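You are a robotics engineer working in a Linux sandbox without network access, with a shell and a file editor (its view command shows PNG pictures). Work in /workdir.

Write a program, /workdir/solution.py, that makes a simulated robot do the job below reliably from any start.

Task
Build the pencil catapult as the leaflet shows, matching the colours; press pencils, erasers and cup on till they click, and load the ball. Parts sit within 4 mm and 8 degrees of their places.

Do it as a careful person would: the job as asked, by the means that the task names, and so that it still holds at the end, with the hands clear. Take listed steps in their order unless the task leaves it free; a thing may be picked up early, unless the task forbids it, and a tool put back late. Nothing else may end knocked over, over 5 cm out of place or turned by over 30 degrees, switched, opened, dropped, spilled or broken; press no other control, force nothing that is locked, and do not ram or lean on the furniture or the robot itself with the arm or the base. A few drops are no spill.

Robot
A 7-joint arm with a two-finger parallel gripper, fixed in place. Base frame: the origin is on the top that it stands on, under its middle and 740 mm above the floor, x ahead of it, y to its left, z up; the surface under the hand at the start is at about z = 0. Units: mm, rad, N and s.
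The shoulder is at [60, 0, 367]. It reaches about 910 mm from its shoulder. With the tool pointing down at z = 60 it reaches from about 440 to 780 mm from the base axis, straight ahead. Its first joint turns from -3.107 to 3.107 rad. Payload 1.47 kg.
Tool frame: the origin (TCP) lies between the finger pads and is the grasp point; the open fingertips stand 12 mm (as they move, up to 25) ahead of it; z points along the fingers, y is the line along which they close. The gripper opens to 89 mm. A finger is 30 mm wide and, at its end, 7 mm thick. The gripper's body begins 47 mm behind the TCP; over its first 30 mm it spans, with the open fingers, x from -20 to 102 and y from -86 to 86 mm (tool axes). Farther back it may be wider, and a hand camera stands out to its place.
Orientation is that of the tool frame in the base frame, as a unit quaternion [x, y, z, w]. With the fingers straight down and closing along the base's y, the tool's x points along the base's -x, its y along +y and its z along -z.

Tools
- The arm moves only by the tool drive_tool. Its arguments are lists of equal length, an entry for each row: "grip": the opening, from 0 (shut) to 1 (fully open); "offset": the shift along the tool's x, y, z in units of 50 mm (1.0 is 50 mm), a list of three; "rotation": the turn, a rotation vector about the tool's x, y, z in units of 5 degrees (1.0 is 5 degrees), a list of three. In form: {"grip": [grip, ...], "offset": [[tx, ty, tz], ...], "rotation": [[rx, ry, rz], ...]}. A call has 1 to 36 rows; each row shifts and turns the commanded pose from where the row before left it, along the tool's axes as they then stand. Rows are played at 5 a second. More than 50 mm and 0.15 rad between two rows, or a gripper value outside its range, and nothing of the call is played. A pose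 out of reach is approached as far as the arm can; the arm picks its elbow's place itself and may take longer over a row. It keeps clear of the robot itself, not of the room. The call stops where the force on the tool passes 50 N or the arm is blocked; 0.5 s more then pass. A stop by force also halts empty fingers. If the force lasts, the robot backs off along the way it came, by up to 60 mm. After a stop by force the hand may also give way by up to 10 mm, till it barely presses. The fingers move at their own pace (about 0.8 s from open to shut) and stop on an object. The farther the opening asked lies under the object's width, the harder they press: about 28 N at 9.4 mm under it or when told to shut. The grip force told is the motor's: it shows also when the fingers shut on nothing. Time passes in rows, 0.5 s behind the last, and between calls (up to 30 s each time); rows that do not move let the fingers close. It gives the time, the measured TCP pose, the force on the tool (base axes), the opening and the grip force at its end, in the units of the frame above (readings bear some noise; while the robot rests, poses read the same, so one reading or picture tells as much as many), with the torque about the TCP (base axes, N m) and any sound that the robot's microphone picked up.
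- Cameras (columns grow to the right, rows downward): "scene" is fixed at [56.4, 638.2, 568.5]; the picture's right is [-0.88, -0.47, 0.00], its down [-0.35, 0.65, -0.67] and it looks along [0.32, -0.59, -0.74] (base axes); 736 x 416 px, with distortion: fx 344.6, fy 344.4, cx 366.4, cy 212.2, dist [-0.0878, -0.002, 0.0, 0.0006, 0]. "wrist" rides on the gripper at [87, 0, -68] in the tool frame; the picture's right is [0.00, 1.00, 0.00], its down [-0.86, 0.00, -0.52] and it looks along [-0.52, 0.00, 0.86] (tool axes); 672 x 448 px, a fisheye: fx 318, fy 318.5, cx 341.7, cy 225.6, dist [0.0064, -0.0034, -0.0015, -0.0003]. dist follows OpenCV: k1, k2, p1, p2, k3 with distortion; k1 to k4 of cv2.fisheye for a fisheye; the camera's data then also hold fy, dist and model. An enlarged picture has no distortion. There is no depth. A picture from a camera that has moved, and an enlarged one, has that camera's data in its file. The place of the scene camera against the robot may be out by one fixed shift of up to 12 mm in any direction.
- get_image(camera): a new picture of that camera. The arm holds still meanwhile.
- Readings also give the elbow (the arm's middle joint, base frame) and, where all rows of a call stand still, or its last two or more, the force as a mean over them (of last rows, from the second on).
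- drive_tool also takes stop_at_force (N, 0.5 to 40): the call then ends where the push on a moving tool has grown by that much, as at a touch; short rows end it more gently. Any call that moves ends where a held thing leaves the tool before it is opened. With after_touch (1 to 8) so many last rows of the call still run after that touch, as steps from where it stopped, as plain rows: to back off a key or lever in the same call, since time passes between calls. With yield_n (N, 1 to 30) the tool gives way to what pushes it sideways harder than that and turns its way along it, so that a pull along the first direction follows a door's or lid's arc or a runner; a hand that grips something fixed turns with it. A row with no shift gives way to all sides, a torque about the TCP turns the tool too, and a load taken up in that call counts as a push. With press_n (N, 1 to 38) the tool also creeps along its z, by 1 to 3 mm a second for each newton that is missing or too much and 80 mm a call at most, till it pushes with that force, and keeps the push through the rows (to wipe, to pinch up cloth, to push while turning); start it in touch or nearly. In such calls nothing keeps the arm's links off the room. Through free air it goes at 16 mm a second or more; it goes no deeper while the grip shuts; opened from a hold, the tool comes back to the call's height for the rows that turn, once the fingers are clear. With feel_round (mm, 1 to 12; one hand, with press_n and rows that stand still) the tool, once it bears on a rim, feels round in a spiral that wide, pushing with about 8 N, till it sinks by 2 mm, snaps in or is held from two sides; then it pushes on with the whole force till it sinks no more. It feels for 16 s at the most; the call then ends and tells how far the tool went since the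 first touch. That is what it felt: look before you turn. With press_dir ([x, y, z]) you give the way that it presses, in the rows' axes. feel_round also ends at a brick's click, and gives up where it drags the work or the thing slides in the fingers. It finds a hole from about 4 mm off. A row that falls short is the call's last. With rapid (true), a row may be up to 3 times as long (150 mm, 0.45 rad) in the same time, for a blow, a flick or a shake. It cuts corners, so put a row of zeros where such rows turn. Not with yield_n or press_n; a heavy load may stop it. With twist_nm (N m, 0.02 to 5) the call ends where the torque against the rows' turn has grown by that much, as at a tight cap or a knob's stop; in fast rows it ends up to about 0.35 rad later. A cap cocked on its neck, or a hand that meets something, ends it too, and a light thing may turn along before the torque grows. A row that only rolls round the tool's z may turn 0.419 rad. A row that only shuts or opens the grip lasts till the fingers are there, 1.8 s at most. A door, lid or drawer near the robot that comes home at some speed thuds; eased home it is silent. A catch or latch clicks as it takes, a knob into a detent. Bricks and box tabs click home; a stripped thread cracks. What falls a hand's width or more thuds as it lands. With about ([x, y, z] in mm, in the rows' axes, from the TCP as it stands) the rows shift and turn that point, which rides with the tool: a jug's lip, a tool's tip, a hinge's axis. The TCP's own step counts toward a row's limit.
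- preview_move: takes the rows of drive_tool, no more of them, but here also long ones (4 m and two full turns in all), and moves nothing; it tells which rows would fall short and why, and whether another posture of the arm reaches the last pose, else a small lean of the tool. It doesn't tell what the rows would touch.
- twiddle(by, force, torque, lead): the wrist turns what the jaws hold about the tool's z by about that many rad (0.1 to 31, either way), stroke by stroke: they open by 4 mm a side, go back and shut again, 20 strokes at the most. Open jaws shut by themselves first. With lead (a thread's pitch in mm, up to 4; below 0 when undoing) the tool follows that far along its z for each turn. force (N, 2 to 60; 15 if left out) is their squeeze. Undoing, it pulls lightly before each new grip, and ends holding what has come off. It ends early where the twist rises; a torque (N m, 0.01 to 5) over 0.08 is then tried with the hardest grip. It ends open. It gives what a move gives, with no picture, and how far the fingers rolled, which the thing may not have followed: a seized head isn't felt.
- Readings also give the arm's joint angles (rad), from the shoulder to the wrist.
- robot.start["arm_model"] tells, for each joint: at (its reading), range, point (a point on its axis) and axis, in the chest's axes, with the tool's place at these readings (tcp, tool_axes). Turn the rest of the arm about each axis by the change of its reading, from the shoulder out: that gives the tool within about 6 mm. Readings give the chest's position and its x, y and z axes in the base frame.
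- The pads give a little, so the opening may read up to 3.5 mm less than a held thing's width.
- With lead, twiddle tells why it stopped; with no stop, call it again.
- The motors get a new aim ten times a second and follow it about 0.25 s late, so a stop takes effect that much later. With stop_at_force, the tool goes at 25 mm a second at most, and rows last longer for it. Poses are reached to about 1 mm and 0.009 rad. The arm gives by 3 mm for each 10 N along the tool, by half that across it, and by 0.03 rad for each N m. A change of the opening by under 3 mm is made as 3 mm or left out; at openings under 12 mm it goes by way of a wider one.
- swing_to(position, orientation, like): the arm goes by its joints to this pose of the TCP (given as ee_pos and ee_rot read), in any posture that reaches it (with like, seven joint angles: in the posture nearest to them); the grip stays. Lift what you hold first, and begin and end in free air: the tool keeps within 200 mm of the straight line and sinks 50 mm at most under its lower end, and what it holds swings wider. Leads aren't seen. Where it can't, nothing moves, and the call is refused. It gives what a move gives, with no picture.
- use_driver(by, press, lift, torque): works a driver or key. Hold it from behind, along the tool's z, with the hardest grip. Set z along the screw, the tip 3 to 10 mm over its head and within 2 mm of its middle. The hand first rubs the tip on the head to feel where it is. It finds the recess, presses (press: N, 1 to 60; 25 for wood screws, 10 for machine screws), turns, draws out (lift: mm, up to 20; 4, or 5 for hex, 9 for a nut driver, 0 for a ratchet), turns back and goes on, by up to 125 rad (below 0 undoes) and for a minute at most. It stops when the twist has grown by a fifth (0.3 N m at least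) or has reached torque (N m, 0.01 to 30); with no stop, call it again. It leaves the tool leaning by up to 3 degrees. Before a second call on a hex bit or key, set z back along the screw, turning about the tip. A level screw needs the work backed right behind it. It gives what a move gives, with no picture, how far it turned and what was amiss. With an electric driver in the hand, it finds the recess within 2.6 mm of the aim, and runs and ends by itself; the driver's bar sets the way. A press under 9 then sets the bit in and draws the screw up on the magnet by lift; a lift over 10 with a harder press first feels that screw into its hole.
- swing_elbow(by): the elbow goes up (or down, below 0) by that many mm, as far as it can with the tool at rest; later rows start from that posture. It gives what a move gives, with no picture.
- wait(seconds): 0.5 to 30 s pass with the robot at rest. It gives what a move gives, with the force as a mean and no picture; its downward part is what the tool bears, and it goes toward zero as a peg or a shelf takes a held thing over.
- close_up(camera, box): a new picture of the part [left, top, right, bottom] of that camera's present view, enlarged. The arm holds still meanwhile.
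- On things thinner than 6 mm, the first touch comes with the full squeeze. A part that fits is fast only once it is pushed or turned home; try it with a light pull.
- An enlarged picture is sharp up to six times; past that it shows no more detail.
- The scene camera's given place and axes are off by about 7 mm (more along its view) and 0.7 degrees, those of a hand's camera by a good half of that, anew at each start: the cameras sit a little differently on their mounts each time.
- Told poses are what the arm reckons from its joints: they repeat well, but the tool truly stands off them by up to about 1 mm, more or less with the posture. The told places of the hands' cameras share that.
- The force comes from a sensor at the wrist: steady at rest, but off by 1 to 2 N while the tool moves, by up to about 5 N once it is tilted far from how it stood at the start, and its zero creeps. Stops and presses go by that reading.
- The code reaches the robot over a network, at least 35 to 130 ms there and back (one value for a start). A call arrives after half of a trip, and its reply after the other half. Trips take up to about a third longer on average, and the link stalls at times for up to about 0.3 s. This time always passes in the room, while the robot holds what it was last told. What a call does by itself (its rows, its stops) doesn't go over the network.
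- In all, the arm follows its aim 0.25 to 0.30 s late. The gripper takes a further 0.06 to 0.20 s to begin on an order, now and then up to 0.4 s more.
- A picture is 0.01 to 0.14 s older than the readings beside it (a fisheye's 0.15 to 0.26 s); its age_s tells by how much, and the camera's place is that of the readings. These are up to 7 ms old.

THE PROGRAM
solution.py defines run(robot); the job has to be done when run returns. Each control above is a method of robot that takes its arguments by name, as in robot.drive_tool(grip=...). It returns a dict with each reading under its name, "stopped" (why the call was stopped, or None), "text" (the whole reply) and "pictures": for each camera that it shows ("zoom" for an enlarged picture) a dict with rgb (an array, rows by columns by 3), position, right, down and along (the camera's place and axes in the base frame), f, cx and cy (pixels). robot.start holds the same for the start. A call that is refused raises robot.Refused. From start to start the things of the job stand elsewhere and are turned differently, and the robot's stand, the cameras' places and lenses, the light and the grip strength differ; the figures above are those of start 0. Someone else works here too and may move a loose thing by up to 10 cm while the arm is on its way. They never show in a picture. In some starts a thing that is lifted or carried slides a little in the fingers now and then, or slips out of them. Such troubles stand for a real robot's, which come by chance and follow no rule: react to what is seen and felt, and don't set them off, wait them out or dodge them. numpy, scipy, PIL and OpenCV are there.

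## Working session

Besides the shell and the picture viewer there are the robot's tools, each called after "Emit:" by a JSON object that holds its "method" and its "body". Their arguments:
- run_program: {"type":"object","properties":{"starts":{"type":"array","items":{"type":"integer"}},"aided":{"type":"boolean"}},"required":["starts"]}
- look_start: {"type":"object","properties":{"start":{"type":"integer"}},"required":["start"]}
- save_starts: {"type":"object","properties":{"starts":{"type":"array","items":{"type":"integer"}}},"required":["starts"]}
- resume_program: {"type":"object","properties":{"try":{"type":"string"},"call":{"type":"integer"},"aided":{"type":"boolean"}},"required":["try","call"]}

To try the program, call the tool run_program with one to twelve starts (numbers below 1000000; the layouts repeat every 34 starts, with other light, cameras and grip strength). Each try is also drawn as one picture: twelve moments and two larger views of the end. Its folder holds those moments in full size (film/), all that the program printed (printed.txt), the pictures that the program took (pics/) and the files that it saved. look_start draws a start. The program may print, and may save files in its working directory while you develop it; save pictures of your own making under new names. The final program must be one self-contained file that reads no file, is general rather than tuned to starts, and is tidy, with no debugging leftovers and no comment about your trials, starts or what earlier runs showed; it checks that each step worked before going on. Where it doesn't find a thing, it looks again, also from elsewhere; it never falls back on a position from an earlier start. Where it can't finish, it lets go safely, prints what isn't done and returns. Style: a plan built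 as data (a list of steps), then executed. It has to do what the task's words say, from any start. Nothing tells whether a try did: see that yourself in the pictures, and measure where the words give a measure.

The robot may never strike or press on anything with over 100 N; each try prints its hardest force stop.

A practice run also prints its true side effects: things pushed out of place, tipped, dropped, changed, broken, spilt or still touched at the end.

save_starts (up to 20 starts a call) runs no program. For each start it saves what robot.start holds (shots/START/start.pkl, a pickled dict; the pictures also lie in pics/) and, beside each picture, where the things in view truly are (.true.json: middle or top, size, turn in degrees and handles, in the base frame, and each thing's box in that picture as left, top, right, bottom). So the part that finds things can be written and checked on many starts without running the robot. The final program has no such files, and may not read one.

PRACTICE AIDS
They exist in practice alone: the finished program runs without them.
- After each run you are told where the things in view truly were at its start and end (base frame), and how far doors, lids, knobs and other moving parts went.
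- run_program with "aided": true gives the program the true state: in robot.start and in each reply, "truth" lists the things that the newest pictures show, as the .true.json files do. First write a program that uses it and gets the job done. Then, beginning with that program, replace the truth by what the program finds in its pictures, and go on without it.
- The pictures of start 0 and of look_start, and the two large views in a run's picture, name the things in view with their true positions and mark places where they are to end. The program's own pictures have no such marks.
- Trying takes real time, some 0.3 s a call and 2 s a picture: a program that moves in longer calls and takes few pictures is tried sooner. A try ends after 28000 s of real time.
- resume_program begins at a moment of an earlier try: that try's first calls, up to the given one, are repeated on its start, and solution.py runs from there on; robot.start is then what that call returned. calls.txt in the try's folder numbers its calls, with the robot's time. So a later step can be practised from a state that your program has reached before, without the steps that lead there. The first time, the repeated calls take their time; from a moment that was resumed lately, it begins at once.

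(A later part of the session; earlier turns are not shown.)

```bash
cd /workdir; cat src/40_arm.py
```

```text
class Arm:
    """Drives the robot in the kit's frame, and holds the calibration."""

    def __init__(self, robot):
        self.robot, self.model = robot, Kinematics(robot.start)
        self.kit = np.eye(4)
        self.camera_error = np.eye(4)
        self.gains = np.ones(3)
        self.grip = robot.start['opening']
        self.load = None
        self.clicks = 0
        self.shunned = []
        self.read(robot.start)
        self.aim = self.told
        self.lens = robot.start['pictures']['wrist']
        self.mount = inverse(self.told) @ camera_pose(self.lens)

    def read(self, reply):
        self.reply = reply
        self.told = frame(reply['ee_pos'], Rotation.from_quat(reply['ee_rot']).as_matrix())
        self.joints, self.opening = np.array(reply['joint angles']), reply['opening']
        self.force = np.array(reply['contact_force']) @ self.kit[:3, :3]
        self.clicks += bool(re.search('heard:.*(snap|click)', reply['text']))
        return reply['stopped']

    @property
    def pose(self):
        return inverse(self.kit) @ self.told

    @property
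    def commanded(self):
        return inverse(self.kit) @ self.aim

    def rows(self, goal, step):
        """Rows from the commanded pose straight to a goal in the base frame."""
        way, spin = goal[:3, 3] - self.aim[:3, 3], rotvec(self.aim[:3, :3].T @ goal[:3, :3])
        count = int(min(32, max(1, np.ceil(norm(way) / step), np.ceil(norm(spin) / 0.12))))
        axes = [self.aim[:3, :3] @ Rotation.from_rotvec(spin * k / count).as_matrix() for k in range(count)]
        return dict(offset=[(way @ a / count / 50).tolist() for a in axes],
                    rotation=[(np.degrees(spin) / count / 5).tolist()] * count,
                    grip=[self.grip / FULL_OPENING] * count)

    def drive(self, rows, rest=0, **guards):
        for name, still in (('offset', [0, 0, 0]), ('rotation', [0, 0, 0]), ('grip', self.grip / FULL_OPENING)):
            rows[name] = rows.get(name, []) + [still] * rest
        return self.read(self.robot.drive_tool(**rows, **guards))

    def line(self, goal, step=40, rest=0, **guards):
        """Moves straight to a pose; gives the reason if the move was stopped."""
        goal = self.kit @ goal
        stopped = self.drive(self.rows(goal, step), rest, **guards)
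        self.aim = self.told if stopped or norm(goal[:3, 3] - self.told[:3, 3]) > 12 else goal
        return stopped

    def feel_round(self, radius, force):
        self.drive({}, rest=3, press_n=force, feel_round=radius, press_dir=(-self.told[2, :3]).tolist())
        self.aim = self.told

    def swing(self, joints, goal=None):
        """Goes to a posture by the joints; False if the robot finds no way."""
        goal = self.model.forward(joints)[0][0] if goal is None else self.kit @ goal
        try:
            reply = self.robot.swing_to(position=goal[:3, 3].tolist(), like=joints.tolist(),
                                        orientation=Rotation.from_matrix(goal[:3, :3]).as_quat().tolist())
        except self.robot.Refused:
            return False
        stopped = self.read(reply)
        self.aim = self.told if stopped or norm(goal[:3, 3] - self.told[:3, 3]) > 3 else goal
        if stopped:
            raise Trouble(f'a swing was stopped: {stopped}')
        return True

        self.grip = float(np.clip(opening, 0, FULL_OPENING))
        self.drive({}, rest=1)

    def pause(self, seconds=0.5):
        self.read(self.robot.wait(seconds=seconds))

    def picture(self):
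        return View(self.robot.get_image(camera='wrist')['pictures']['wrist'], self)

    def close_up(self, points):
        """An enlarged picture around some points."""
        wide = View(self.lens, self, self.told @ self.mount)
        pixels = wide.project(points)
        size = np.array(wide.rgb.shape[1::-1])
        half = np.clip(np.ptp(pixels, axis=0).max() / 2 + 14, 56, 190)
        middle = np.clip((pixels.min(0) + pixels.max(0)) / 2, half, size - half)
        reply = self.robot.close_up(camera='wrist', box=[int(v) for v in (*(middle - half), *(middle + half))])
        return View(reply['pictures']['zoom'], self)


class Space:
    """Judges postures and finds ways through the free space among given solids."""

    def __init__(self, arm, solids):
        self.arm, self.model = arm, arm.model
        self.to_kit = inverse(arm.kit)
        stand = [s.moved(self.to_kit) for s in STAND]
        self.solids = Obstacles(list(solids) + stand)
        self.for_elbow = Obstacles(list(solids) + stand[:2] + stand[5:])
        self.refused = []

    def hand_gap(self, pose, opening):
        return Hand.clearance(self.solids, pose, opening)

    def arm_gap(self, joints):
        if any(abs(joints - shunned)[:6].max() < 0.2 for shunned in self.arm.shunned):
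            return 0
        balls, radii = apply(self.to_kit, self.model.links(joints)), self.model.LINK_RADII
        return min(self.for_elbow.clearance(balls[:5], radii[:5], 40), self.solids.clearance(balls[5:], radii[5:], 40))

    def postures(self, poses):
        """For each pose, the distinct postures that reach it with the arm clear."""
        found = []
        for options in self.model.postures([self.arm.kit @ p for p in poses]):
            distinct = [q for k, q in enumerate(options) if all(abs(q - r).max() > 0.3 for r in options[:k])]
            found.append([q for q in distinct if self.arm_gap(q) > 4])
        return found

    def follow(self, pose, joints):
        """The posture that a straight move from a near posture ends in, or None."""
        (found,), (good,) = self.model.solve((self.arm.kit @ pose)[None], [joints], 0, 14)
        return found if good and abs(found - joints).max() < 1.3 else None

    def is_free(self, start, end):
        """Whether the swing between two postures keeps its distance, more so in its middle."""
        arm = self.arm
        if any(min(abs(swing - (start, end)).max(), abs(swing - (end, start)).max()) < 0.12 for swing in self.refused):
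            return False
        shares = np.linspace(0, 1, 4 + int(abs(end - start).max() / 0.07))[1:-1]
        path = start + shares[:, None] * (end - start)
        poses = self.to_kit @ self.model.forward(np.vstack([start, path, end]))[0]
        places = poses[:, :3, 3]
        straight = places[0] + shares[:, None] * (places[-1] - places[0])
        if norm(places[1:-1] - straight).max() > 170 or places[:, 2].min() < places[[0, -1], 2].min() - 40:
            return False
        for joints, pose in zip(path, poses[1:-1]):
            need = min(14, 2 + 0.3 * norm(places[[0, -1]] - pose[:3, 3]).min())
            if self.arm_gap(joints) < need or self.hand_gap(pose, arm.opening) < need:
                return False
            if arm.load is not None and self.solids.clearance(apply(pose, arm.load)) < need:
                return False
        return True

    def raised(self, joints, by):
        pose = self.to_kit @ self.model.forward(joints)[0][0]
        inward = unit((self.to_kit[:3, 3] - pose[:3, 3]) * [1, 1, 0])
        for shift in (by * UP, by * (UP + 0.5 * inward)):
            found = self.follow(shifted(pose, shift), joints)
            if found is not None and self.is_free(joints, found):
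                return found
        return None

    def route(self, goal):
        """Postures to swing through to a goal posture: direct, else over the top, else by the middle."""
        start = self.arm.joints
        if self.is_free(start, goal):
            return [goal]
        ups, downs = ([q] + [r for r in (self.raised(q, by) for by in (60, 120, 190)) if r is not None]
                      for q in (start, goal))
        pairs = sorted(itertools.product(range(len(ups)), range(len(downs))), key=sum)

        def through(i, middle, j):
            return [ups[i]] * (i > 0) + middle + [downs[j]] * (j > 0) + [goal]

        for i, j in pairs[1:]:
            if self.is_free(ups[i], downs[j]):
                return through(i, [], j)
        for bend in ((0, 2.1, 1.0), (-0.3, 2.3, 0.6)):
            middle = (start + goal) / 2
            middle[[1, 3, 5]], middle[2] = bend, 0
            i = next((i for i, q in enumerate(ups) if self.is_free(q, middle)), None)
            j = next((j for j, q in enumerate(downs) if self.is_free(middle, q)), None)
            if i is not None and j is not None:
                return through(i, [middle], j)
        return None

    def move(self, joints, pose=None):
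        """Swings to a posture, or if that is refused and it is near, goes straight there; False if neither works."""
        arm = self.arm
        if arm.swing(joints, pose):
            return True
        pose = self.to_kit @ self.model.forward(joints)[0][0] if pose is None else pose
        if abs(joints - arm.joints).max() < 0.6 and not arm.line(pose) and norm(arm.pose - pose)[:3].max() < 3:
            return True
        self.refused.append(np.array([arm.joints, joints]))
        return False

    def travel(self, pose, joints):
        """Goes to a pose by a free route, and by another one if the robot refuses a part of it."""
        for _ in range(8):
            route = self.route(joints)
            if route is None:
                break
            if all(self.move(stop, pose if stop is joints else None) for stop in route):
                return
        if abs(joints - self.arm.joints).max() > 0.25:
            self.arm.shunned.append(joints)
        raise Trouble('no free way to the next pose')

    def look_at(self, points, distance, dislike):
        """Brings the camera to where it sees the points, at the least of dislike(tool axes, line of sight)."""
        arm, points = self.arm, np.atleast_2d(points)
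        options = []
        for yaw, tilt in itertools.product(range(0, 360, 20), (-25, -12, 0, 15, 30, 45, 60)):
            axes = pointing_down(yaw, tilt)
            sight = axes @ arm.mount[:3, :3] @ unit([0, -0.1, 1])
            eye = points.mean(0) - sight * distance
            unseen = self.solids.hides(eye, points).mean()
            options.append((frame(eye - axes @ arm.mount[:3, 3], axes), dislike(axes, sight) + 8 * unseen))
        ranked = [(cost + self.model.strain(q) + 0.4 * abs(q - arm.joints).max(), pose, q)
                  for (pose, cost), postures in zip(options, self.postures([p for p, _ in options])) for q in postures]
        ranked.sort(key=lambda option: option[0])
        for _, pose, joints in itertools.islice((r for r in ranked if self.hand_gap(r[1], arm.opening) > 12), 8):
            try:
                self.travel(pose, joints)
            except Trouble:
                continue
            arm.pause()
            return
        raise Trouble('no place to look from')


def find_kit(arm):
    """Places the kit's frame roughly, from the start's pictures or else by looking round from high up."""
    pictures = arm.robot.start['pictures']

    def views():
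        yield View(pictures['wrist'], arm)
        yield View(pictures['scene'], arm, on_hand=False)
        x, y, z = arm.pose[:3, 3]
        arm.line(shifted(arm.pose, max(0, 370 - z) * UP))
        space, first = Space(arm, FLOORS[:1]), np.degrees(np.arctan2(y, x))
        for bearing in sorted(range(-150, 151, 30), key=lambda b: abs(b - first / 2)):
            pose = frame(turn(UP, bearing) @ [430, 0, 380], pointing_down(bearing + 135, 15))
            for joints in space.postures([pose])[0][:1]:
                if arm.swing(joints, pose):
                    arm.pause()
                    yield arm.picture()

    for view in views():
        kit = spot_sockets(view)
        if kit is not None:
            arm.kit = kit
            return
    raise Trouble('the kit is nowhere in sight')
```

```bash
cd /workdir; cat src/60_build.py
```

```text
# ---------------------------------------------------------------------------------------- the plan

@dataclass(eq=False)
class Step:
    """One part of one of the leaflet's steps.

    goal: where the part ends. mouth: the height at which it meets the work. join: how it goes on.
    mate: a shape and its pose in the work, to take aim by.
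    """
    number: int
    shape: Shape
    where: str
    goal: np.ndarray
    mouth: float
    join: str
    mate: tuple = None
    thing: Thing = None

    @property
    def goals(self):
        """Where the hand may let go of the part, as (pose, cost)."""
        return [(shifted(self.goal, drop * UP), drop / 5) for drop in ((7, 10, 14) if self.join == 'lay' else (0,))]

    def __str__(self):
        return f'step {self.number}, {self.shape.name} {self.where}'


ALONG = turn(UP, 90)
PENCIL_FOOT, TUBE_FOOT, BLOCK_FOOT, AXLE, KEEPER_FOOT, ERASER_FOOT = 14.2, 28.7, 64.3, 76.5, 81.8, 92.3
ARM_SEAT = frame((0, -25, AXLE), ALONG)
CUP_SEAT = frame(apply(ARM_SEAT, ARM_PEG))
PAIRS = {'on blue and green': 36, 'on yellow and red': -36}
PLAN = (
    [Step(2, PENCIL[colour], 'in its socket', frame((x, y, PENCIL_FOOT)), BASE_TOP, 'press',
          (RING[colour], frame((x, y, BASE_TOP)))) for colour, (x, y) in SOCKETS.items()]
    + [Step(3, TUBE, f'on the {colour} pencil', frame((x, y, TUBE_FOOT)), PENCIL_TIP, 'slide')
       for colour, (x, y) in SOCKETS.items()]
    + [Step(4, BLOCK, pair, frame((x, -25, BLOCK_FOOT), ALONG), PENCIL_TIP, 'slide') for pair, x in PAIRS.items()]
    + [Step(5, THROWER, 'in the notches', ARM_SEAT, KEEPER_FOOT, 'slide')]
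    + [Step(6, KEEPER, pair, frame((x, -25, KEEPER_FOOT), ALONG), PENCIL_TIP, 'slide') for pair, x in PAIRS.items()]
    + [Step(7, ERASER[colour], 'on its pencil', frame((x, y, ERASER_FOOT)), PENCIL_TIP, 'press')
       for colour, (x, y) in SOCKETS.items()]
    + [Step(8, CUP, "on the arm's peg", CUP_SEAT, CUP_SEAT[2, 3] + 7, 'press', (THROWER, ARM_SEAT)),
       Step(9, BALL, 'in the cup', shifted(CUP_SEAT, 18.3 * UP), CUP_SEAT[2, 3] + 20, 'lay', (CUP, CUP_SEAT))])


# ------------------------------------------------------------------------------------ doing the work

def least_change(shape, old, new):
    """The motion that takes a shape from one pose to another, leaving out any turn that does not show."""
    if not shape.round:
        return new @ inverse(old)
    axes = np.eye(3) if shape is BALL else swing_onto(old[:3, 2], new[:3, 2])
    return frame(apply(new, shape.middle) - axes @ apply(old, shape.middle), axes)


class Builder:
    """Carries out the steps."""
    ATTEMPTS = 6

    def __init__(self, arm, scene):
        self.arm, self.scene = arm, scene
        self.thing = self.held = self.width = self.free_force = None

    # -- getting a part into the hand

    def choose(self, step):
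        """The next Transfer toward a step's goal."""
        scene = self.scene
        loose = [thing for thing in scene.things if thing.shape is step.shape and not thing.fitted]
        for thing in scene.missing():
            if thing in loose or thing.last_place is not None:
                scene.find(thing)
        loose.sort(key=lambda thing: norm(thing.place - step.goal[:3, 3]))
        for thing in loose:
            transfer = plan_transfer(scene.space(thing), thing, step.goals)
            if transfer:
                transfer.last = True
                return transfer
        for thing in loose:
            transfer = plan_regrip(scene.space(thing), thing, step.goals, scene.free_spots(thing))
            if transfer:
                return transfer
        for thing in loose:
            thing.lose()
        raise Trouble(f'no hold serves for the {step.shape.name}')

    def look_down_at(self, thing, stop):
        """Two close views of a thing, the second from where the hand starts down to it."""
        arm, space = self.arm, self.scene.space()
        for side, up in ((60, 35), (-60, 35), (40, 15), (-40, 15), (0, 0)):
            aside = shifted(stop.above, side * unit(stop.above[:3, 1] * [1, 1, 0]) + up * UP)
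            joints = space.follow(aside, stop.joints)
            if joints is not None and (not side or space.hand_gap(aside, stop.opening) > 8 and space.arm_gap(joints) > 8
                                       and space.is_free(joints, stop.joints)):
                break
        space.travel(aside, joints)
        arm.set_grip(stop.opening)
        first = arm.close_up(apply(thing.pose, thing.shape.corners))
        if arm.line(stop.above, rest=1):
            raise Trouble('the hand met something')
        self.scene.check(arm.picture(), thing)
        return [first, arm.close_up(apply(thing.pose, thing.shape.corners))]

    def pick_up(self, transfer):
        """Measures a thing and takes it; False if what was seen calls for a new plan."""
        arm, scene, thing, pick, width = self.arm, self.scene, transfer.thing, transfer.pick, transfer.width
        before, lost = thing.pose, len(scene.missing())
        scene.measure(thing, self.look_down_at(thing, pick))
        change = least_change(thing.shape, before, thing.pose)
        tool = change @ pick.tool
        if (len(scene.missing()) > lost or norm(tool[:3, 3] - pick.tool[:3, 3]) > 5 or norm(rotvec(change[:3, :3])) > 0.12
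                or scene.space(thing).hand_gap(tool, pick.opening) < 0.2):
            return False
        above = shifted(tool, pick.above[:3, 3] - pick.tool[:3, 3])
        if arm.line(above) or arm.line(tool, stop_at_force=6):
            arm.line(above)
            raise Trouble(f'the fingers met something beside the {thing.shape.name}')
        off = inverse(arm.pose) @ tool
        arm.set_grip(width - 14)
        if not width - 7 < arm.opening < width + 2.5:
            arm.set_grip(pick.opening)
            arm.line(above)
            raise Trouble(f'the {thing.shape.name} was not gripped')
        self.thing, self.width = thing, width
        self.held = frame(off[:3, 3] * [1, 0, 1]) @ inverse(pick.tool) @ pick.part
        arm.load = apply(self.held, thing.shape.skin)
        thing.lose()
        if arm.line(shifted(tool, unit(above[:3, 3] - tool[:3, 3]) * 22), stop_at_force=20) or arm.line(above):
            raise Trouble(f'the {thing.shape.name} did not come up')
        self.feel_hold()
        return True

    def fetch(self, step):
        """Gets a part into the hand in a hold that serves for the step; gives the Stop at its goal."""
        for _ in range(8):
            transfer = self.choose(step)
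            if self.pick_up(transfer):
                if transfer.last:
                    return transfer.place
                self.set_down(transfer.place)
        raise Trouble(f'the {step.shape.name} cannot be brought into a good hold')

    # -- carrying it

    def feel_hold(self):
        arm, thing = self.arm, self.thing
        thing.last_place = apply(arm.pose @ self.held, thing.shape.middle)
        if arm.opening < self.width - 7.5:
            self.thing = arm.load = None
            raise Trouble(f'the {thing.shape.name} slipped out of the fingers')

    def measure_hold(self):
        """Measures how the thing sits in the fingers."""
        arm, shape = self.arm, self.thing.shape
        self.feel_hold()
        if arm.opening < self.width - 1.5:
            shape = shape.squeezed((arm.opening + 0.5) / self.width)
        pose, screens = arm.pose @ self.held, self.scene.screens()
        view = arm.close_up(apply(pose, shape.corners))
        pivot = arm.pose @ frame((0, 0, 14))
        fit = fit_shape(shape, pose, [view], screens, (2, 1.2, 0.8), (0.6, 0.3, 0.6, 0.5, 1.5, 0.5), pivot)
        loose = fit_shape(shape, pose, [view], screens, (8, 5, 3, 1.5, 0.8), (4, 0.3, 4, 0.5, 10, 0.5), pivot)
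        if loose.support > fit.support + 0.12:
            fit = loose
        self.held = inverse(arm.pose) @ fit.pose

    def carry_to(self, stop):
        """Carries the held thing to over a Stop; gives the tool's pose that puts it there."""
        arm, shape = self.arm, self.thing.shape
        self.scene.space().travel(stop.above, stop.joints)
        arm.pause()
        self.measure_hold()
        return least_change(shape, arm.pose @ self.held, stop.part) @ arm.pose

    def sight(self, shape, pose):
        """How far a shape in the work is seen to lie from its pose, sideways."""
        arm, scene = self.arm, self.scene
        mate = [thing for thing in scene.things if thing.shape is shape]
        start = mate[0].pose if mate else pose
        held = [solid.moved(arm.pose @ self.held) for solid in self.thing.shape.solids]
        spot = apply(arm.pose @ self.held, self.thing.shape.middle) * [1, 1, 0] + pose[2, 3] * UP
        view = arm.close_up(spot + circle(24, 0, 8))
        fit = fit_shape(shape, start, [view], Obstacles(scene.solids(*mate) + held), (3, 1.5, 0.8),
                        (1.5, 1.5, 0.05, 0.05, 0.05, 0.3), frame(spot))
        seen = fit.pose if fit.support > 0.5 and fit.count > 12 else start
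        return (apply(seen @ inverse(pose), spot) - spot) * [1, 1, 0] if not shape.round else (seen - pose)[:3, 3] * [1, 1, 0]

    # -- putting it on

    @property
    def push(self):
        """The force of the work on the hand."""
        return self.arm.force - self.free_force

    def hover(self, tool, height):
        """Comes down to a height over a pose; gives the pose to aim at, trimmed by the error that the arm shows."""
        arm = self.arm
        if arm.line(shifted(tool, (height + 10) * UP)) or arm.line(shifted(tool, height * UP), rest=2, stop_at_force=6):
            raise Trouble('the hand met something on its way in')
        self.free_force = arm.force
        return shifted(tool, np.clip(tool[:3, 3] - arm.pose[:3, 3], -2, 2) * [0.6, 0.6, 0])

    def bear_down(self, limit, floor, done):
        """Pushes down in short steps, giving way sideways, till done(), a force, or the tool's lowest height."""
        arm = self.arm
        for _ in range(16):
            sideways = np.clip(0.3 * self.push, -1.5, 1.5) * [1, 1, 0]
            arm.line(shifted(arm.commanded, sideways - (3.5 if self.push[2] < 8 < limit / 2 else 2.2) * UP), rest=2)
            if done():
                return True
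            if self.push[2] > limit or arm.pose[2, 3] < floor:
                break
        return False

    def ease_off(self):
        self.arm.line(self.arm.pose)

    def slide(self, tool, height, short=2.2):
        """Lowers the held part to its seat, or that much short of it, and works it free where it catches."""
        arm, clicks = self.arm, self.arm.clicks
        aim, seat = self.hover(tool, height), tool[2, 3] + short
        for _ in range(5):
            arm.line(shifted(aim, -1.5 * UP), stop_at_force=4)
            caught = arm.pose[2, 3]
            if caught < seat or arm.clicks > clicks:
                return
            if not self.bear_down(9, seat, lambda: arm.pose[2, 3] < caught - 2 and self.push[2] < 3):
                self.ease_off()
                if arm.pose[2, 3] < seat or arm.clicks > clicks:
                    return
                arm.feel_round(4, 9)
            aim = shifted(aim, (arm.commanded[:3, 3] - aim[:3, 3]) * [1, 1, 0])
        raise Trouble(f'the {self.thing.shape.name} jammed')

    def press(self, tool, height):
        arm, clicks = self.arm, self.arm.clicks
        self.slide(tool, height, min(6, height / 2 - 0.7))
        if arm.clicks == clicks:
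            self.bear_down(32, tool[2, 3] - 6, lambda: arm.clicks > clicks)
        self.ease_off()

    def lay(self, tool, _):
        self.hover(tool, 0)

    def let_go(self, stop):
        arm, thing = self.arm, self.thing
        self.feel_hold()
        thing.pose = arm.pose @ self.held
        arm.set_grip(stop.opening)
        self.thing = arm.load = None
        arm.line(shifted(arm.pose, stop.above[:3, 3] - stop.tool[:3, 3]), step=20, rest=1)

    def set_down(self, stop):
        aim = self.hover(self.carry_to(stop), 5)
        if self.arm.line(shifted(aim, -3 * UP), step=2, stop_at_force=3):
            self.ease_off()
        self.let_go(stop)

    def tamp(self, step):
        """Presses a part home with the fingertips."""
        arm, shape, clicks = self.arm, step.shape, self.arm.clicks
        top = shape.corners[:, 2].max() + fingertip(shape.crown)
        hold = frame((0, 0 if shape.crown else 2.5, top), pointing_down(0))
        stop = plan_stop(self.scene.space(step.thing), shape, hold, shape.crown, [(step.thing.pose, 0)], 0)
        if stop is None:
            raise Trouble(f'the fingertips cannot get at the {shape.name}')
        self.scene.space().travel(stop.above, stop.joints)
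        arm.set_grip(shape.crown)
        arm.line(shifted(self.hover(stop.tool, 8), -12 * UP), stop_at_force=4)
        self.bear_down(38, stop.tool[2, 3] - 14, lambda: arm.clicks > clicks)
        arm.line(stop.above, step=20, rest=1)

    # -- checking and trying again

    def is_in_place(self, step, goal):
        """Looks at a part in the work, from where the hand is and if need be from two other sides."""
        arm, shape, thing, sights = self.arm, step.shape, step.thing, []
        corners, screens = apply(goal, shape.corners), self.scene.screens(thing)
        for _ in range(3):
            if sights:
                self.scene.space().look_at(corners[::max(1, len(corners) // 12)], 190, lambda _, sight: (
                    abs(angle(sight, -UP) - 42) / 10 + sum(3 * np.exp(-(angle(sight, s) / 40) ** 2) for s in sights)))
            view = arm.close_up(corners)
            sights.append(goal[:3, 3] - view.eye)
            fit = fit_shape(shape, goal, [view], screens, (4, 2, 1.2, 0.8), (0.8, 0.8, 3, 1, 1, 1))
            if fit.support > 0.5 and fit.count > 15 and norm(apply(fit.pose - goal + np.eye(4), shape.middle) - shape.middle) < 3:
                thing.pose = fit.pose
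                return True
        return False

    def install(self, step):
        arm, scene = self.arm, self.scene
        stop = self.fetch(step) if self.thing is None else self.stop_with_hold(step.goals)
        step.thing, tool = self.thing, self.carry_to(stop)
        shift = self.sight(*step.mate) if step.mate else np.zeros(3)
        if scene.space().hand_gap(shifted(tool, shift), self.width) < -0.5:
            raise Trouble(f'the {step.shape.name} has slid too far in the fingers')
        bottom, clicks = apply(stop.part, step.shape.corners)[:, 2].min(), arm.clicks
        getattr(self, step.join)(shifted(tool, shift), step.mouth + 3 - bottom)
        self.let_go(stop)
        goal = shifted(step.goal, shift)
        if step.join == 'press' and arm.clicks == clicks:
            step.thing.pose = goal
            self.tamp(step)
        if not self.is_in_place(step, goal):
            step.thing.lose()
            raise Trouble(f'the {step.shape.name} is not in its place')
        step.thing.fitted = True

    def stop_with_hold(self, goals):
        stop = plan_stop(self.scene.space(), self.thing.shape, inverse(self.held), self.width, goals)
        if stop is None:
            raise Trouble(f'the {self.thing.shape.name} cannot be put there in this hold')
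        return stop

    def put_aside(self):
        shape = self.thing.shape
        self.set_down(self.stop_with_hold([(pose, 0) for spot in self.scene.free_spots(self.thing)
                                           for group in rest_poses(shape, spot) for pose in group]))

    def rise(self):
        """Lifts the hand, and what it holds, straight up out of the work."""
        arm = self.arm
        low = apply(arm.pose, slab((-15, 15), (-20, 20), [25]) if arm.load is None else arm.load)
        lack = (PENCIL_TIP + 22 if over_work(low) else 58) - low[:, 2].min()
        if lack > 5 and arm.line(shifted(arm.pose, lack * UP), stop_at_force=12):
            raise Trouble('the hand cannot rise')

    def recover(self, keep_hold):
        """Gets the hand clear after a failed attempt."""
        with contextlib.suppress(Trouble):
            self.rise()
            if self.thing is not None:
                self.feel_hold()
                if not keep_hold:
                    self.measure_hold()
                    self.put_aside()

    def carry_out(self, step):
        for attempt in range(self.ATTEMPTS):
            try:
                return self.install(step)
            except Trouble as trouble:
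                last = trouble
                self.recover(keep_hold=attempt % 2 == 0)
        raise last
```

```bash
cd /workdir; cat src/50_plan.py src/55_scene.py
```

```text
# ------------------------------------------------------------------------------ planning the grips

class Holds:
    """Ways in which the hand can hold a shape: tool poses in its frame, with widths, costs and attitudes."""

    def __init__(self, shape, found):
        self.shape = shape
        self.poses, self.widths, self.costs, self.attitudes = map(np.array, zip(*found))

    @classmethod
    @functools.cache
    def of(cls, shape):
        return cls(shape, [(pose, grip.width, cost + 2 * rank, rank * 1000 + tilt)
                           for rank, grip in enumerate(shape.grips) for tilt in range(-180, 180, 15)
                           for pose, cost in cls.along(grip, tilt)])

    @staticmethod
    def along(grip, tilt):
        axes, tip, (first, last) = pointing_down(0, tilt), fingertip(grip.width), grip.span
        line = axes[2]
        across = np.cross(EY, line) * (-1 if line[0] > 0 else 1)
        deepest = PAD_HALF_WIDTH * abs(across[0]) + tip * across[2]
        for reach in grip.reaches:
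            if reach is not None and tilt % 180 == 0:
                continue
            offset = (tip - 14) * across[2] if reach is None else deepest - reach
            chord = across * offset + np.arange(-60, 60, 0.25)[:, None] * line
            chord = chord[(abs(chord[:, 0]) <= PAD_HALF_WIDTH) & (abs(chord[:, 2] - tip + 20) <= 20)]
            for start in np.arange(first - 32, last, 4):
                low, high = max(first, start), min(last, start + len(chord) / 4)
                if high - low >= 9:
                    cost = (max(0, min(24, last - first) - (high - low)) / 7 + abs(low + high - first - last) / 40
                            + max(0, min(7, grip.reaches[0] or 7) - (reach or 7)) / 3)
                    yield grip.pose @ frame(axes @ (start * line - chord[0]), axes), cost

    @functools.cache
    def fits(self, index):
        """Whether the part keeps clear of the rest of the hand."""
        return Hand.clearance(Obstacles(self.shape.solids), self.poses[index], self.widths[index] + 8) > 0.5


@dataclass
class Stop:
    """Where the hand grips or lets go, the pose above from which it comes, and the opening that it has room for."""
    part: np.ndarray
    tool: np.ndarray
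    above: np.ndarray
    joints: np.ndarray
    opening: float
    cost: float


class End:
    """One end of a transfer: what each hold costs with the part at each of some (pose, cost).

    gaps: by how much the fingers should be able to open there, best first.
    """

    def __init__(self, space, holds, goals, gaps):
        parts, costs = zip(*[(variant, cost) for pose, cost in goals for variant in holds.shape.variants(pose)])
        self.space, self.holds, self.parts = space, holds, np.array(parts)
        self.gaps, self.stops, self.postures = gaps, {}, {}
        self.tools = self.parts[None] @ holds.poses[:, None]
        lean = np.degrees(np.arccos(np.clip(-self.tools[..., 2, 2], -1, 1)))
        self.costs = np.where(lean < 93, np.array(costs) + 1.2 * (lean / 45) ** 2, np.inf)
        for width in np.unique(holds.widths):
            i, k = np.nonzero(np.isfinite(self.costs) & (holds.widths == width)[:, None])
            side = (width + gaps[-1]) / 2 + 7
            probes = np.vstack([slab((-15, 15), (-side, side), [fingertip(width)]), [(103, 0, -60), (-59, 0, -84)]])
            points = probes @ self.tools[i, k, :3, :3].transpose(0, 2, 1) + self.tools[i, k, None, :3, 3]
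            blocked = (space.solids.nearest(points.reshape(-1, 3)) < 0.8).reshape(-1, len(probes)).any(1)
            self.costs[i[blocked], k[blocked]] = np.inf

    def weigh_postures(self, usable):
        """Finds the arm's postures for each attitude of the tool that is still in the running."""
        self.costs[~usable] = np.inf
        pairs = {(self.holds.attitudes[i], k): i for i, k in zip(*np.nonzero(np.isfinite(self.costs)))}
        found = self.space.model.postures([self.space.arm.kit @ self.tools[i, k] for (_, k), i in pairs.items()])
        for (attitude, k), postures in zip(pairs, found):
            self.postures[attitude, k] = postures
            self.costs[self.holds.attitudes == attitude, k] += min(map(self.space.model.strain, postures), default=np.inf)

    def stop(self, i, k, near):
        """Checks one hold at one pose in full, with its way in; gives a Stop or None."""
        if (i, k) not in self.stops:
            self.stops[i, k] = self.examine(i, k, near)
            self.costs[i, k] += self.stops[i, k].cost if self.stops[i, k] else np.inf
        return self.stops[i, k]

    def rule_out(self, i, k, within):
        """Drops the holds that put the tool in the same attitude and within a distance of this one."""
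        near = norm(self.tools[:, k, :3, 3] - self.tools[i, k, :3, 3]) < within
        self.costs[near & (self.holds.attitudes == self.holds.attitudes[i]), k] = np.inf

    def way_in(self, i, k):
        """The start of a free, straight way to a hold, the opening that has room on it, and their cost; or None."""
        space, tool, width = self.space, self.tools[i, k], self.holds.widths[i]
        corners = apply(self.parts[k], self.holds.shape.corners)
        lowest = apply(tool, slab((-15, 15), (-20, 20), [25]))[:, 2].min()
        on_work = over_work(corners)
        rise = max((PENCIL_TIP + 22 if on_work else 58) - corners[:, 2].min(), corners[:, 2].max() + 16 - lowest, 30)
        for gap in self.gaps:
            room = space.hand_gap(tool, width + gap)
            for way in (UP, -tool[:3, 2])[:2 - on_work]:
                if room >= 0.9 and way[2] > 0.5:
                    path = [shifted(tool, way / way[2] * height) for height in np.linspace(8, rise, int(rise / 12) + 1)]
                    if all(space.hand_gap(pose, width + gap) > 0.9 for pose in path):
                        cost = 0.15 * max(0, 4 - room) + 0.1 * (self.gaps[0] - gap) + 0.8 * (way is not UP)
                        return path[-1], width + gap, cost
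        self.rule_out(i, k, 0.9 - room)
        return None

    def examine(self, i, k, near):
        space, tool, way = self.space, self.tools[i, k], self.way_in(i, k)
        if way is None:
            return None
        above, opening, cost = way
        for seed in sorted(self.postures[self.holds.attitudes[i], k],
                           key=lambda q: space.model.strain(q) + 0.2 * abs(q - near).max()):
            low = space.follow(tool, seed)
            high = None if low is None else space.follow(above, low)
            if high is not None and min(space.arm_gap(low), space.arm_gap(high)) > 4:
                cost += 0.5 * space.model.strain(high) + 0.1 * abs(high - near).max() + abs(high - low).max() ** 2
                return Stop(self.parts[k], tool, above, high, opening, cost)
        self.rule_out(i, k, 15)
        return None


@dataclass
class Transfer:
    """One pick and place. It is the last one if it takes the thing to its place in the work."""
    thing: Thing
    width: float
    pick: Stop
    place: Stop
    cost: float
    last: bool = False


def plan_transfer(space, thing, goals):
    """The cheapest Transfer of a thing to one of some (pose, cost), or None."""
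    holds = Holds.of(thing.shape)
    picks = End(space, holds, [(thing.pose, 0)], (15, 8))
    places = End(space, holds, goals, (8,))
    usable = np.isfinite(picks.costs.min(1) + places.costs.min(1))
    picks.weigh_postures(usable)
    places.weigh_postures(np.isfinite(picks.costs.min(1)))
    best, least = None, np.inf
    for _ in range(4000):
        totals = holds.costs + picks.costs.min(1) + places.costs.min(1)
        i = totals.argmin()
        if totals[i] >= least - 0.5:
            break
        if not holds.fits(i):
            picks.costs[i] = np.inf
            continue
        j, k = picks.costs[i].argmin(), places.costs[i].argmin()
        pick = picks.stop(i, j, space.arm.joints)
        place = pick and places.stop(i, k, pick.joints)
        if place and holds.costs[i] + picks.costs[i, j] + places.costs[i, k] < least:
            least = holds.costs[i] + picks.costs[i, j] + places.costs[i, k]
            best = Transfer(thing, holds.widths[i], pick, place, least)
    return best


def plan_stop(space, shape, hold, width, goals, gap=8):
    """The cheapest Stop at one of some (pose, cost) for one given hold, or None."""
    end = End(space, Holds(shape, [(hold, width, 0, 0)]), goals, (gap,))
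    end.weigh_postures(np.array([True]))
    while np.isfinite(end.costs.min()):
        k = end.costs[0].argmin()
        if (0, k) in end.stops:
            return end.stops[0, k]
        end.stop(0, k, space.arm.joints)
    return None


def rest_poses(shape, spot):
    """The poses in which a shape can be set down on a spot, in groups of one attitude."""
    groups = []
    for tip in (0, 90) if shape.tips else (0,):
        yaws = range(0, 360, 45) if tip or not shape.round else (0,)
        poses = [shape.about_middle(turn(UP, yaw) @ turn(EY, tip)) for yaw in yaws if yaw < 180 or not shape.reversible]
        groups.append([shifted(pose, spot - shape.middle * [1, 1, 0] - apply(pose, shape.corners)[:, 2].min() * UP)
                       for pose in poses])
    return groups[shape in PENCIL.values():]


def plan_regrip(space, thing, goals, spots):
    """The first of two or three Transfers that take a thing to one of the goals by way of free spots, or None."""
    for _ in range(2):
        rests = []
        for group in (group for spot in spots for group in rest_poses(thing.shape, spot)):
            onward = [(pose, plan_transfer(space, Thing(thing.shape, pose), goals)) for pose in group]
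            rests += sorted([(pose, way.cost) for pose, way in onward if way], key=lambda rest: rest[1])[:2]
        goals = rests
        transfer = goals and plan_transfer(space, thing, goals)
        if transfer or not goals:
            return transfer or None
    return None


# ----------------------------------------------------------------------- keeping track of the parts

KIT_CONTENTS = [*PENCIL.values(), THROWER, KEEPER, KEEPER, BLOCK, BLOCK, CUP, *ERASER.values(), *[TUBE] * 4, BALL]
# Where the tray's own holders and rests would carry a part: first guesses, to be borne out by the pictures.
CRADLES = {**{PENCIL[colour]: [frame((x, y, TRAY_TOP))] for colour, (x, y) in HOLDERS.items()},
           KEEPER: [frame((-50, y, 19), turn(UP, 90)) for y in (-205, 205)],
           THROWER: [frame((-116.7, -20, 27.5), turn(UP, 90))]}
WORK_AREA = np.array([(-290, -420, 2), (200, 480, 62)])
# Each look: the spot on the table, the camera's distance, and how the line of sight leans along x and y.
SURVEY = [((-150, 0), 280, (-0.3, 0)), ((-120, -250), 290, (-0.4, 0)), ((-20, -290), 290, (0, -0.15)),
          ((90, -270), 290, (0.35, -0.35)), ((80, 300), 300, (0.4, 0.4)), ((-20, 310), 300, (0, 0.2)),
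          ((-140, 270), 290, (-0.4, 0.2))]


class Scene:
    """Knows where the parts are, and looks for them."""

    def __init__(self, arm):
        self.arm = arm
        self.things = [Thing(shape) for shape in KIT_CONTENTS]

    def solids(self, *but):
        return FLOORS + FIXTURES + ROOM + [s for thing in self.things if thing not in but for s in thing.solids]

    def space(self, *but):
        return Space(self.arm, self.solids(*but))

    def screens(self, *but):
        return self.space(*but).solids

    def missing(self):
        return [thing for thing in self.things if thing.pose is None]

    def free_spots(self, thing):
        """Level places with room for a thing and the hand, within easy reach and well apart."""
        spots = slab(np.arange(-260, 120, 15), np.arange(-380, 440, 15), [0])
        spots[:, 2] = floor_height(spots)
        around = circle(np.ptp(thing.shape.corners, axis=0).max() / 2 + 8, 0, 12)
        spots = spots[(floor_height(spots[:, None] + around) == spots[:, 2:]).all(1) & (spots[:, 2] < BASE_TOP)]
        solids = Obstacles(self.screens(thing).solids[len(FLOORS):])
        room = np.minimum(solids.distances(spots + 6 * UP).min(0), solids.distances(spots + 70 * UP).min(0) - 40)
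        merit = np.minimum(room, 75) - abs(norm(apply(self.arm.kit, spots)[:, :2]) - 530) / 8
        chosen = []
        for k in np.argsort(-merit):
            if room[k] > 25 and len(chosen) < 2 and all(norm(spots[k] - other) > 110 for other in chosen):
                chosen.append(spots[k])
        return chosen

    def look(self, target, distance, dislike):
        """A picture of a spot, with the hand well above anything that may lie about unseen."""
        unseen = [box(*WORK_AREA.T[:2], (0, 48))] + [rod(x, y, 6, (0, 116)) for x, y in HOLDERS.values()]
        Space(self.arm, self.solids() + unseen).look_at(target, distance, dislike)
        return self.arm.picture()

    def tour(self, looks, twist=0):
        views = []
        for (x, y), distance, lean in looks:
            wanted = (*lean, -1) + turn(UP, twist) @ EX * 0.4 * bool(twist)
            try:
                views.append(self.look(np.array([x, y, 52.]), distance - 40, lambda _, sight: angle(sight, wanted) / 10))
            except Trouble:
                continue
        return views

    def set_up(self):
        """Calibrates on the sockets, seen from four sides, and maps all the parts."""
        arm, views, used = self.arm, [], []
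        for steepness in (10, 32, 32, 32):
            def dislike(axes, sight):
                return (abs(angle(sight, -UP) - steepness) / 10
                        + sum(3 * np.exp(-(angle(axes[:, 0], other) / 60) ** 2) for other in used))
            views.append(self.look(np.array([0, -25, 52.]), 205, dislike))
            used.append(arm.pose[:3, 0])
            if len(views) == 1:
                calibrate(arm, views)
        calibrate(arm, views, with_fingers=True)
        bare, colours = slab((-45, -12, 12, 45), (-95, -25, 35), [BASE_TOP]), []
        for view in views:
            pixels = view.project(bare)
            colours += list(sample(view.rgb, pixels[None])[0][view.contains(pixels) & ~view.screened(bare, self.screens())])
        arm.gains = (146, 148, 122) / np.median(colours, 0)
        views += self.tour(SURVEY)
        self.search(views, *WORK_AREA)
        if self.missing():
            self.search(views + self.tour(SURVEY, 90), *WORK_AREA)

    def search(self, views, low, high):
        """Looks in the views, within a box, for the parts whose places are not known."""
        for thing in self.missing():
            for pose in CRADLES.get(thing.shape, ()):
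                if all(norm(other.pose[:3, 3] - pose[:3, 3]) > 5 for other in self.things if other.pose is not None):
                    fit = fit_shape(thing.shape, pose, views, self.screens(), (4, 2, 1), (3, 3, 1, 2, 2, 3), resting=True)
                    if fit.support > 0.6 and fit.count > 40 and thing.pose is None:
                        thing.pose = fit.pose
        if not views or not self.missing():
            return
        volume = Volume(views, self.screens().solids, low, high)
        for shape in dict.fromkeys(thing.shape for thing in self.missing()):
            wanted, screens = [thing for thing in self.missing() if thing.shape is shape], self.screens()
            fits = [fit_shape(shape, pose, views, screens, (7, 4, 2, 1.2), (6, 6, 4, 15, 15, 15), resting=True)
                    for pose in volume.guesses(shape, screens.solids, 3 * len(wanted) + 6)]
            rated = [(fit.support + 0.5 * volume.score(shape, fit.pose) - 0.1 * (fit.pose[2, 2] < -0.9), fit)
                     for fit in fits if fit.support > 0.55 and fit.count > 30]
            for rating, fit in sorted(rated, key=lambda pair: -pair[0]):
                overlap = (self.screens().nearest(apply(fit.pose, shape.core)) < -1).mean()
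                if wanted and rating > 0.95 and overlap < 0.1:
                    wanted.pop().pose = fit.pose

    def find(self, thing):
        """Looks for a lost thing: around its last place, then everywhere, then from other sides."""
        if thing.last_place is not None:
            x, y, _ = thing.last_place
            views = self.tour([((x, y), 270, (0.3 * a, 0.3 * b)) for a, b, _ in circle(1, 0, 3)])
            self.search(views, (x - 160, y - 160, 2), (x + 160, y + 160, 130))
        for twist in (0, 210):
            if thing.pose is None:
                self.search(self.tour(SURVEY + [((0, 0), 280, (0.3, 0))], twist), *WORK_AREA)
        if thing.pose is None:
            raise Trouble(f'the {thing.shape.name} is nowhere in sight')

    def check(self, view, *but):
        """Notes which of the loose things near the camera are no longer where they were."""
        for thing in self.things:
            if thing.pose is not None and not thing.fitted and thing not in but and norm(thing.place - view.eye) < 330:
                fit = fit_shape(thing.shape, thing.pose, [view], self.screens(thing), (2.5, 1.2), (1, 1, 1, 2, 2, 2))
                if fit.count >= 20 and fit.support < 0.25:
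                    thing.lose()

    def measure(self, thing, views):
        """Refits a loose thing in close views, either way round."""
        shape, screens = thing.shape, self.screens(thing)
        turns = [np.eye(3)] + [turn(EX, 180)] * (shape in (CUP, BLOCK, *ERASER.values()))
        fits = [fit_shape(shape, thing.pose @ shape.about_middle(axes), views, screens, (5, 2.5, 1.2, 0.8),
                          (4, 4, 3, 8, 8, 8), resting=True) for axes in turns]
        best = max(fits, key=lambda fit: fit.support + 0.04 * fit.pose[2, 2])
        if best.support < 0.55 or best.worst < 0.35:
            thing.lose()
            raise Trouble(f'the {shape.name} is not where it was')
        thing.pose = frame(best.pose[:3, 3]) if shape is BALL else best.pose
        return best
```

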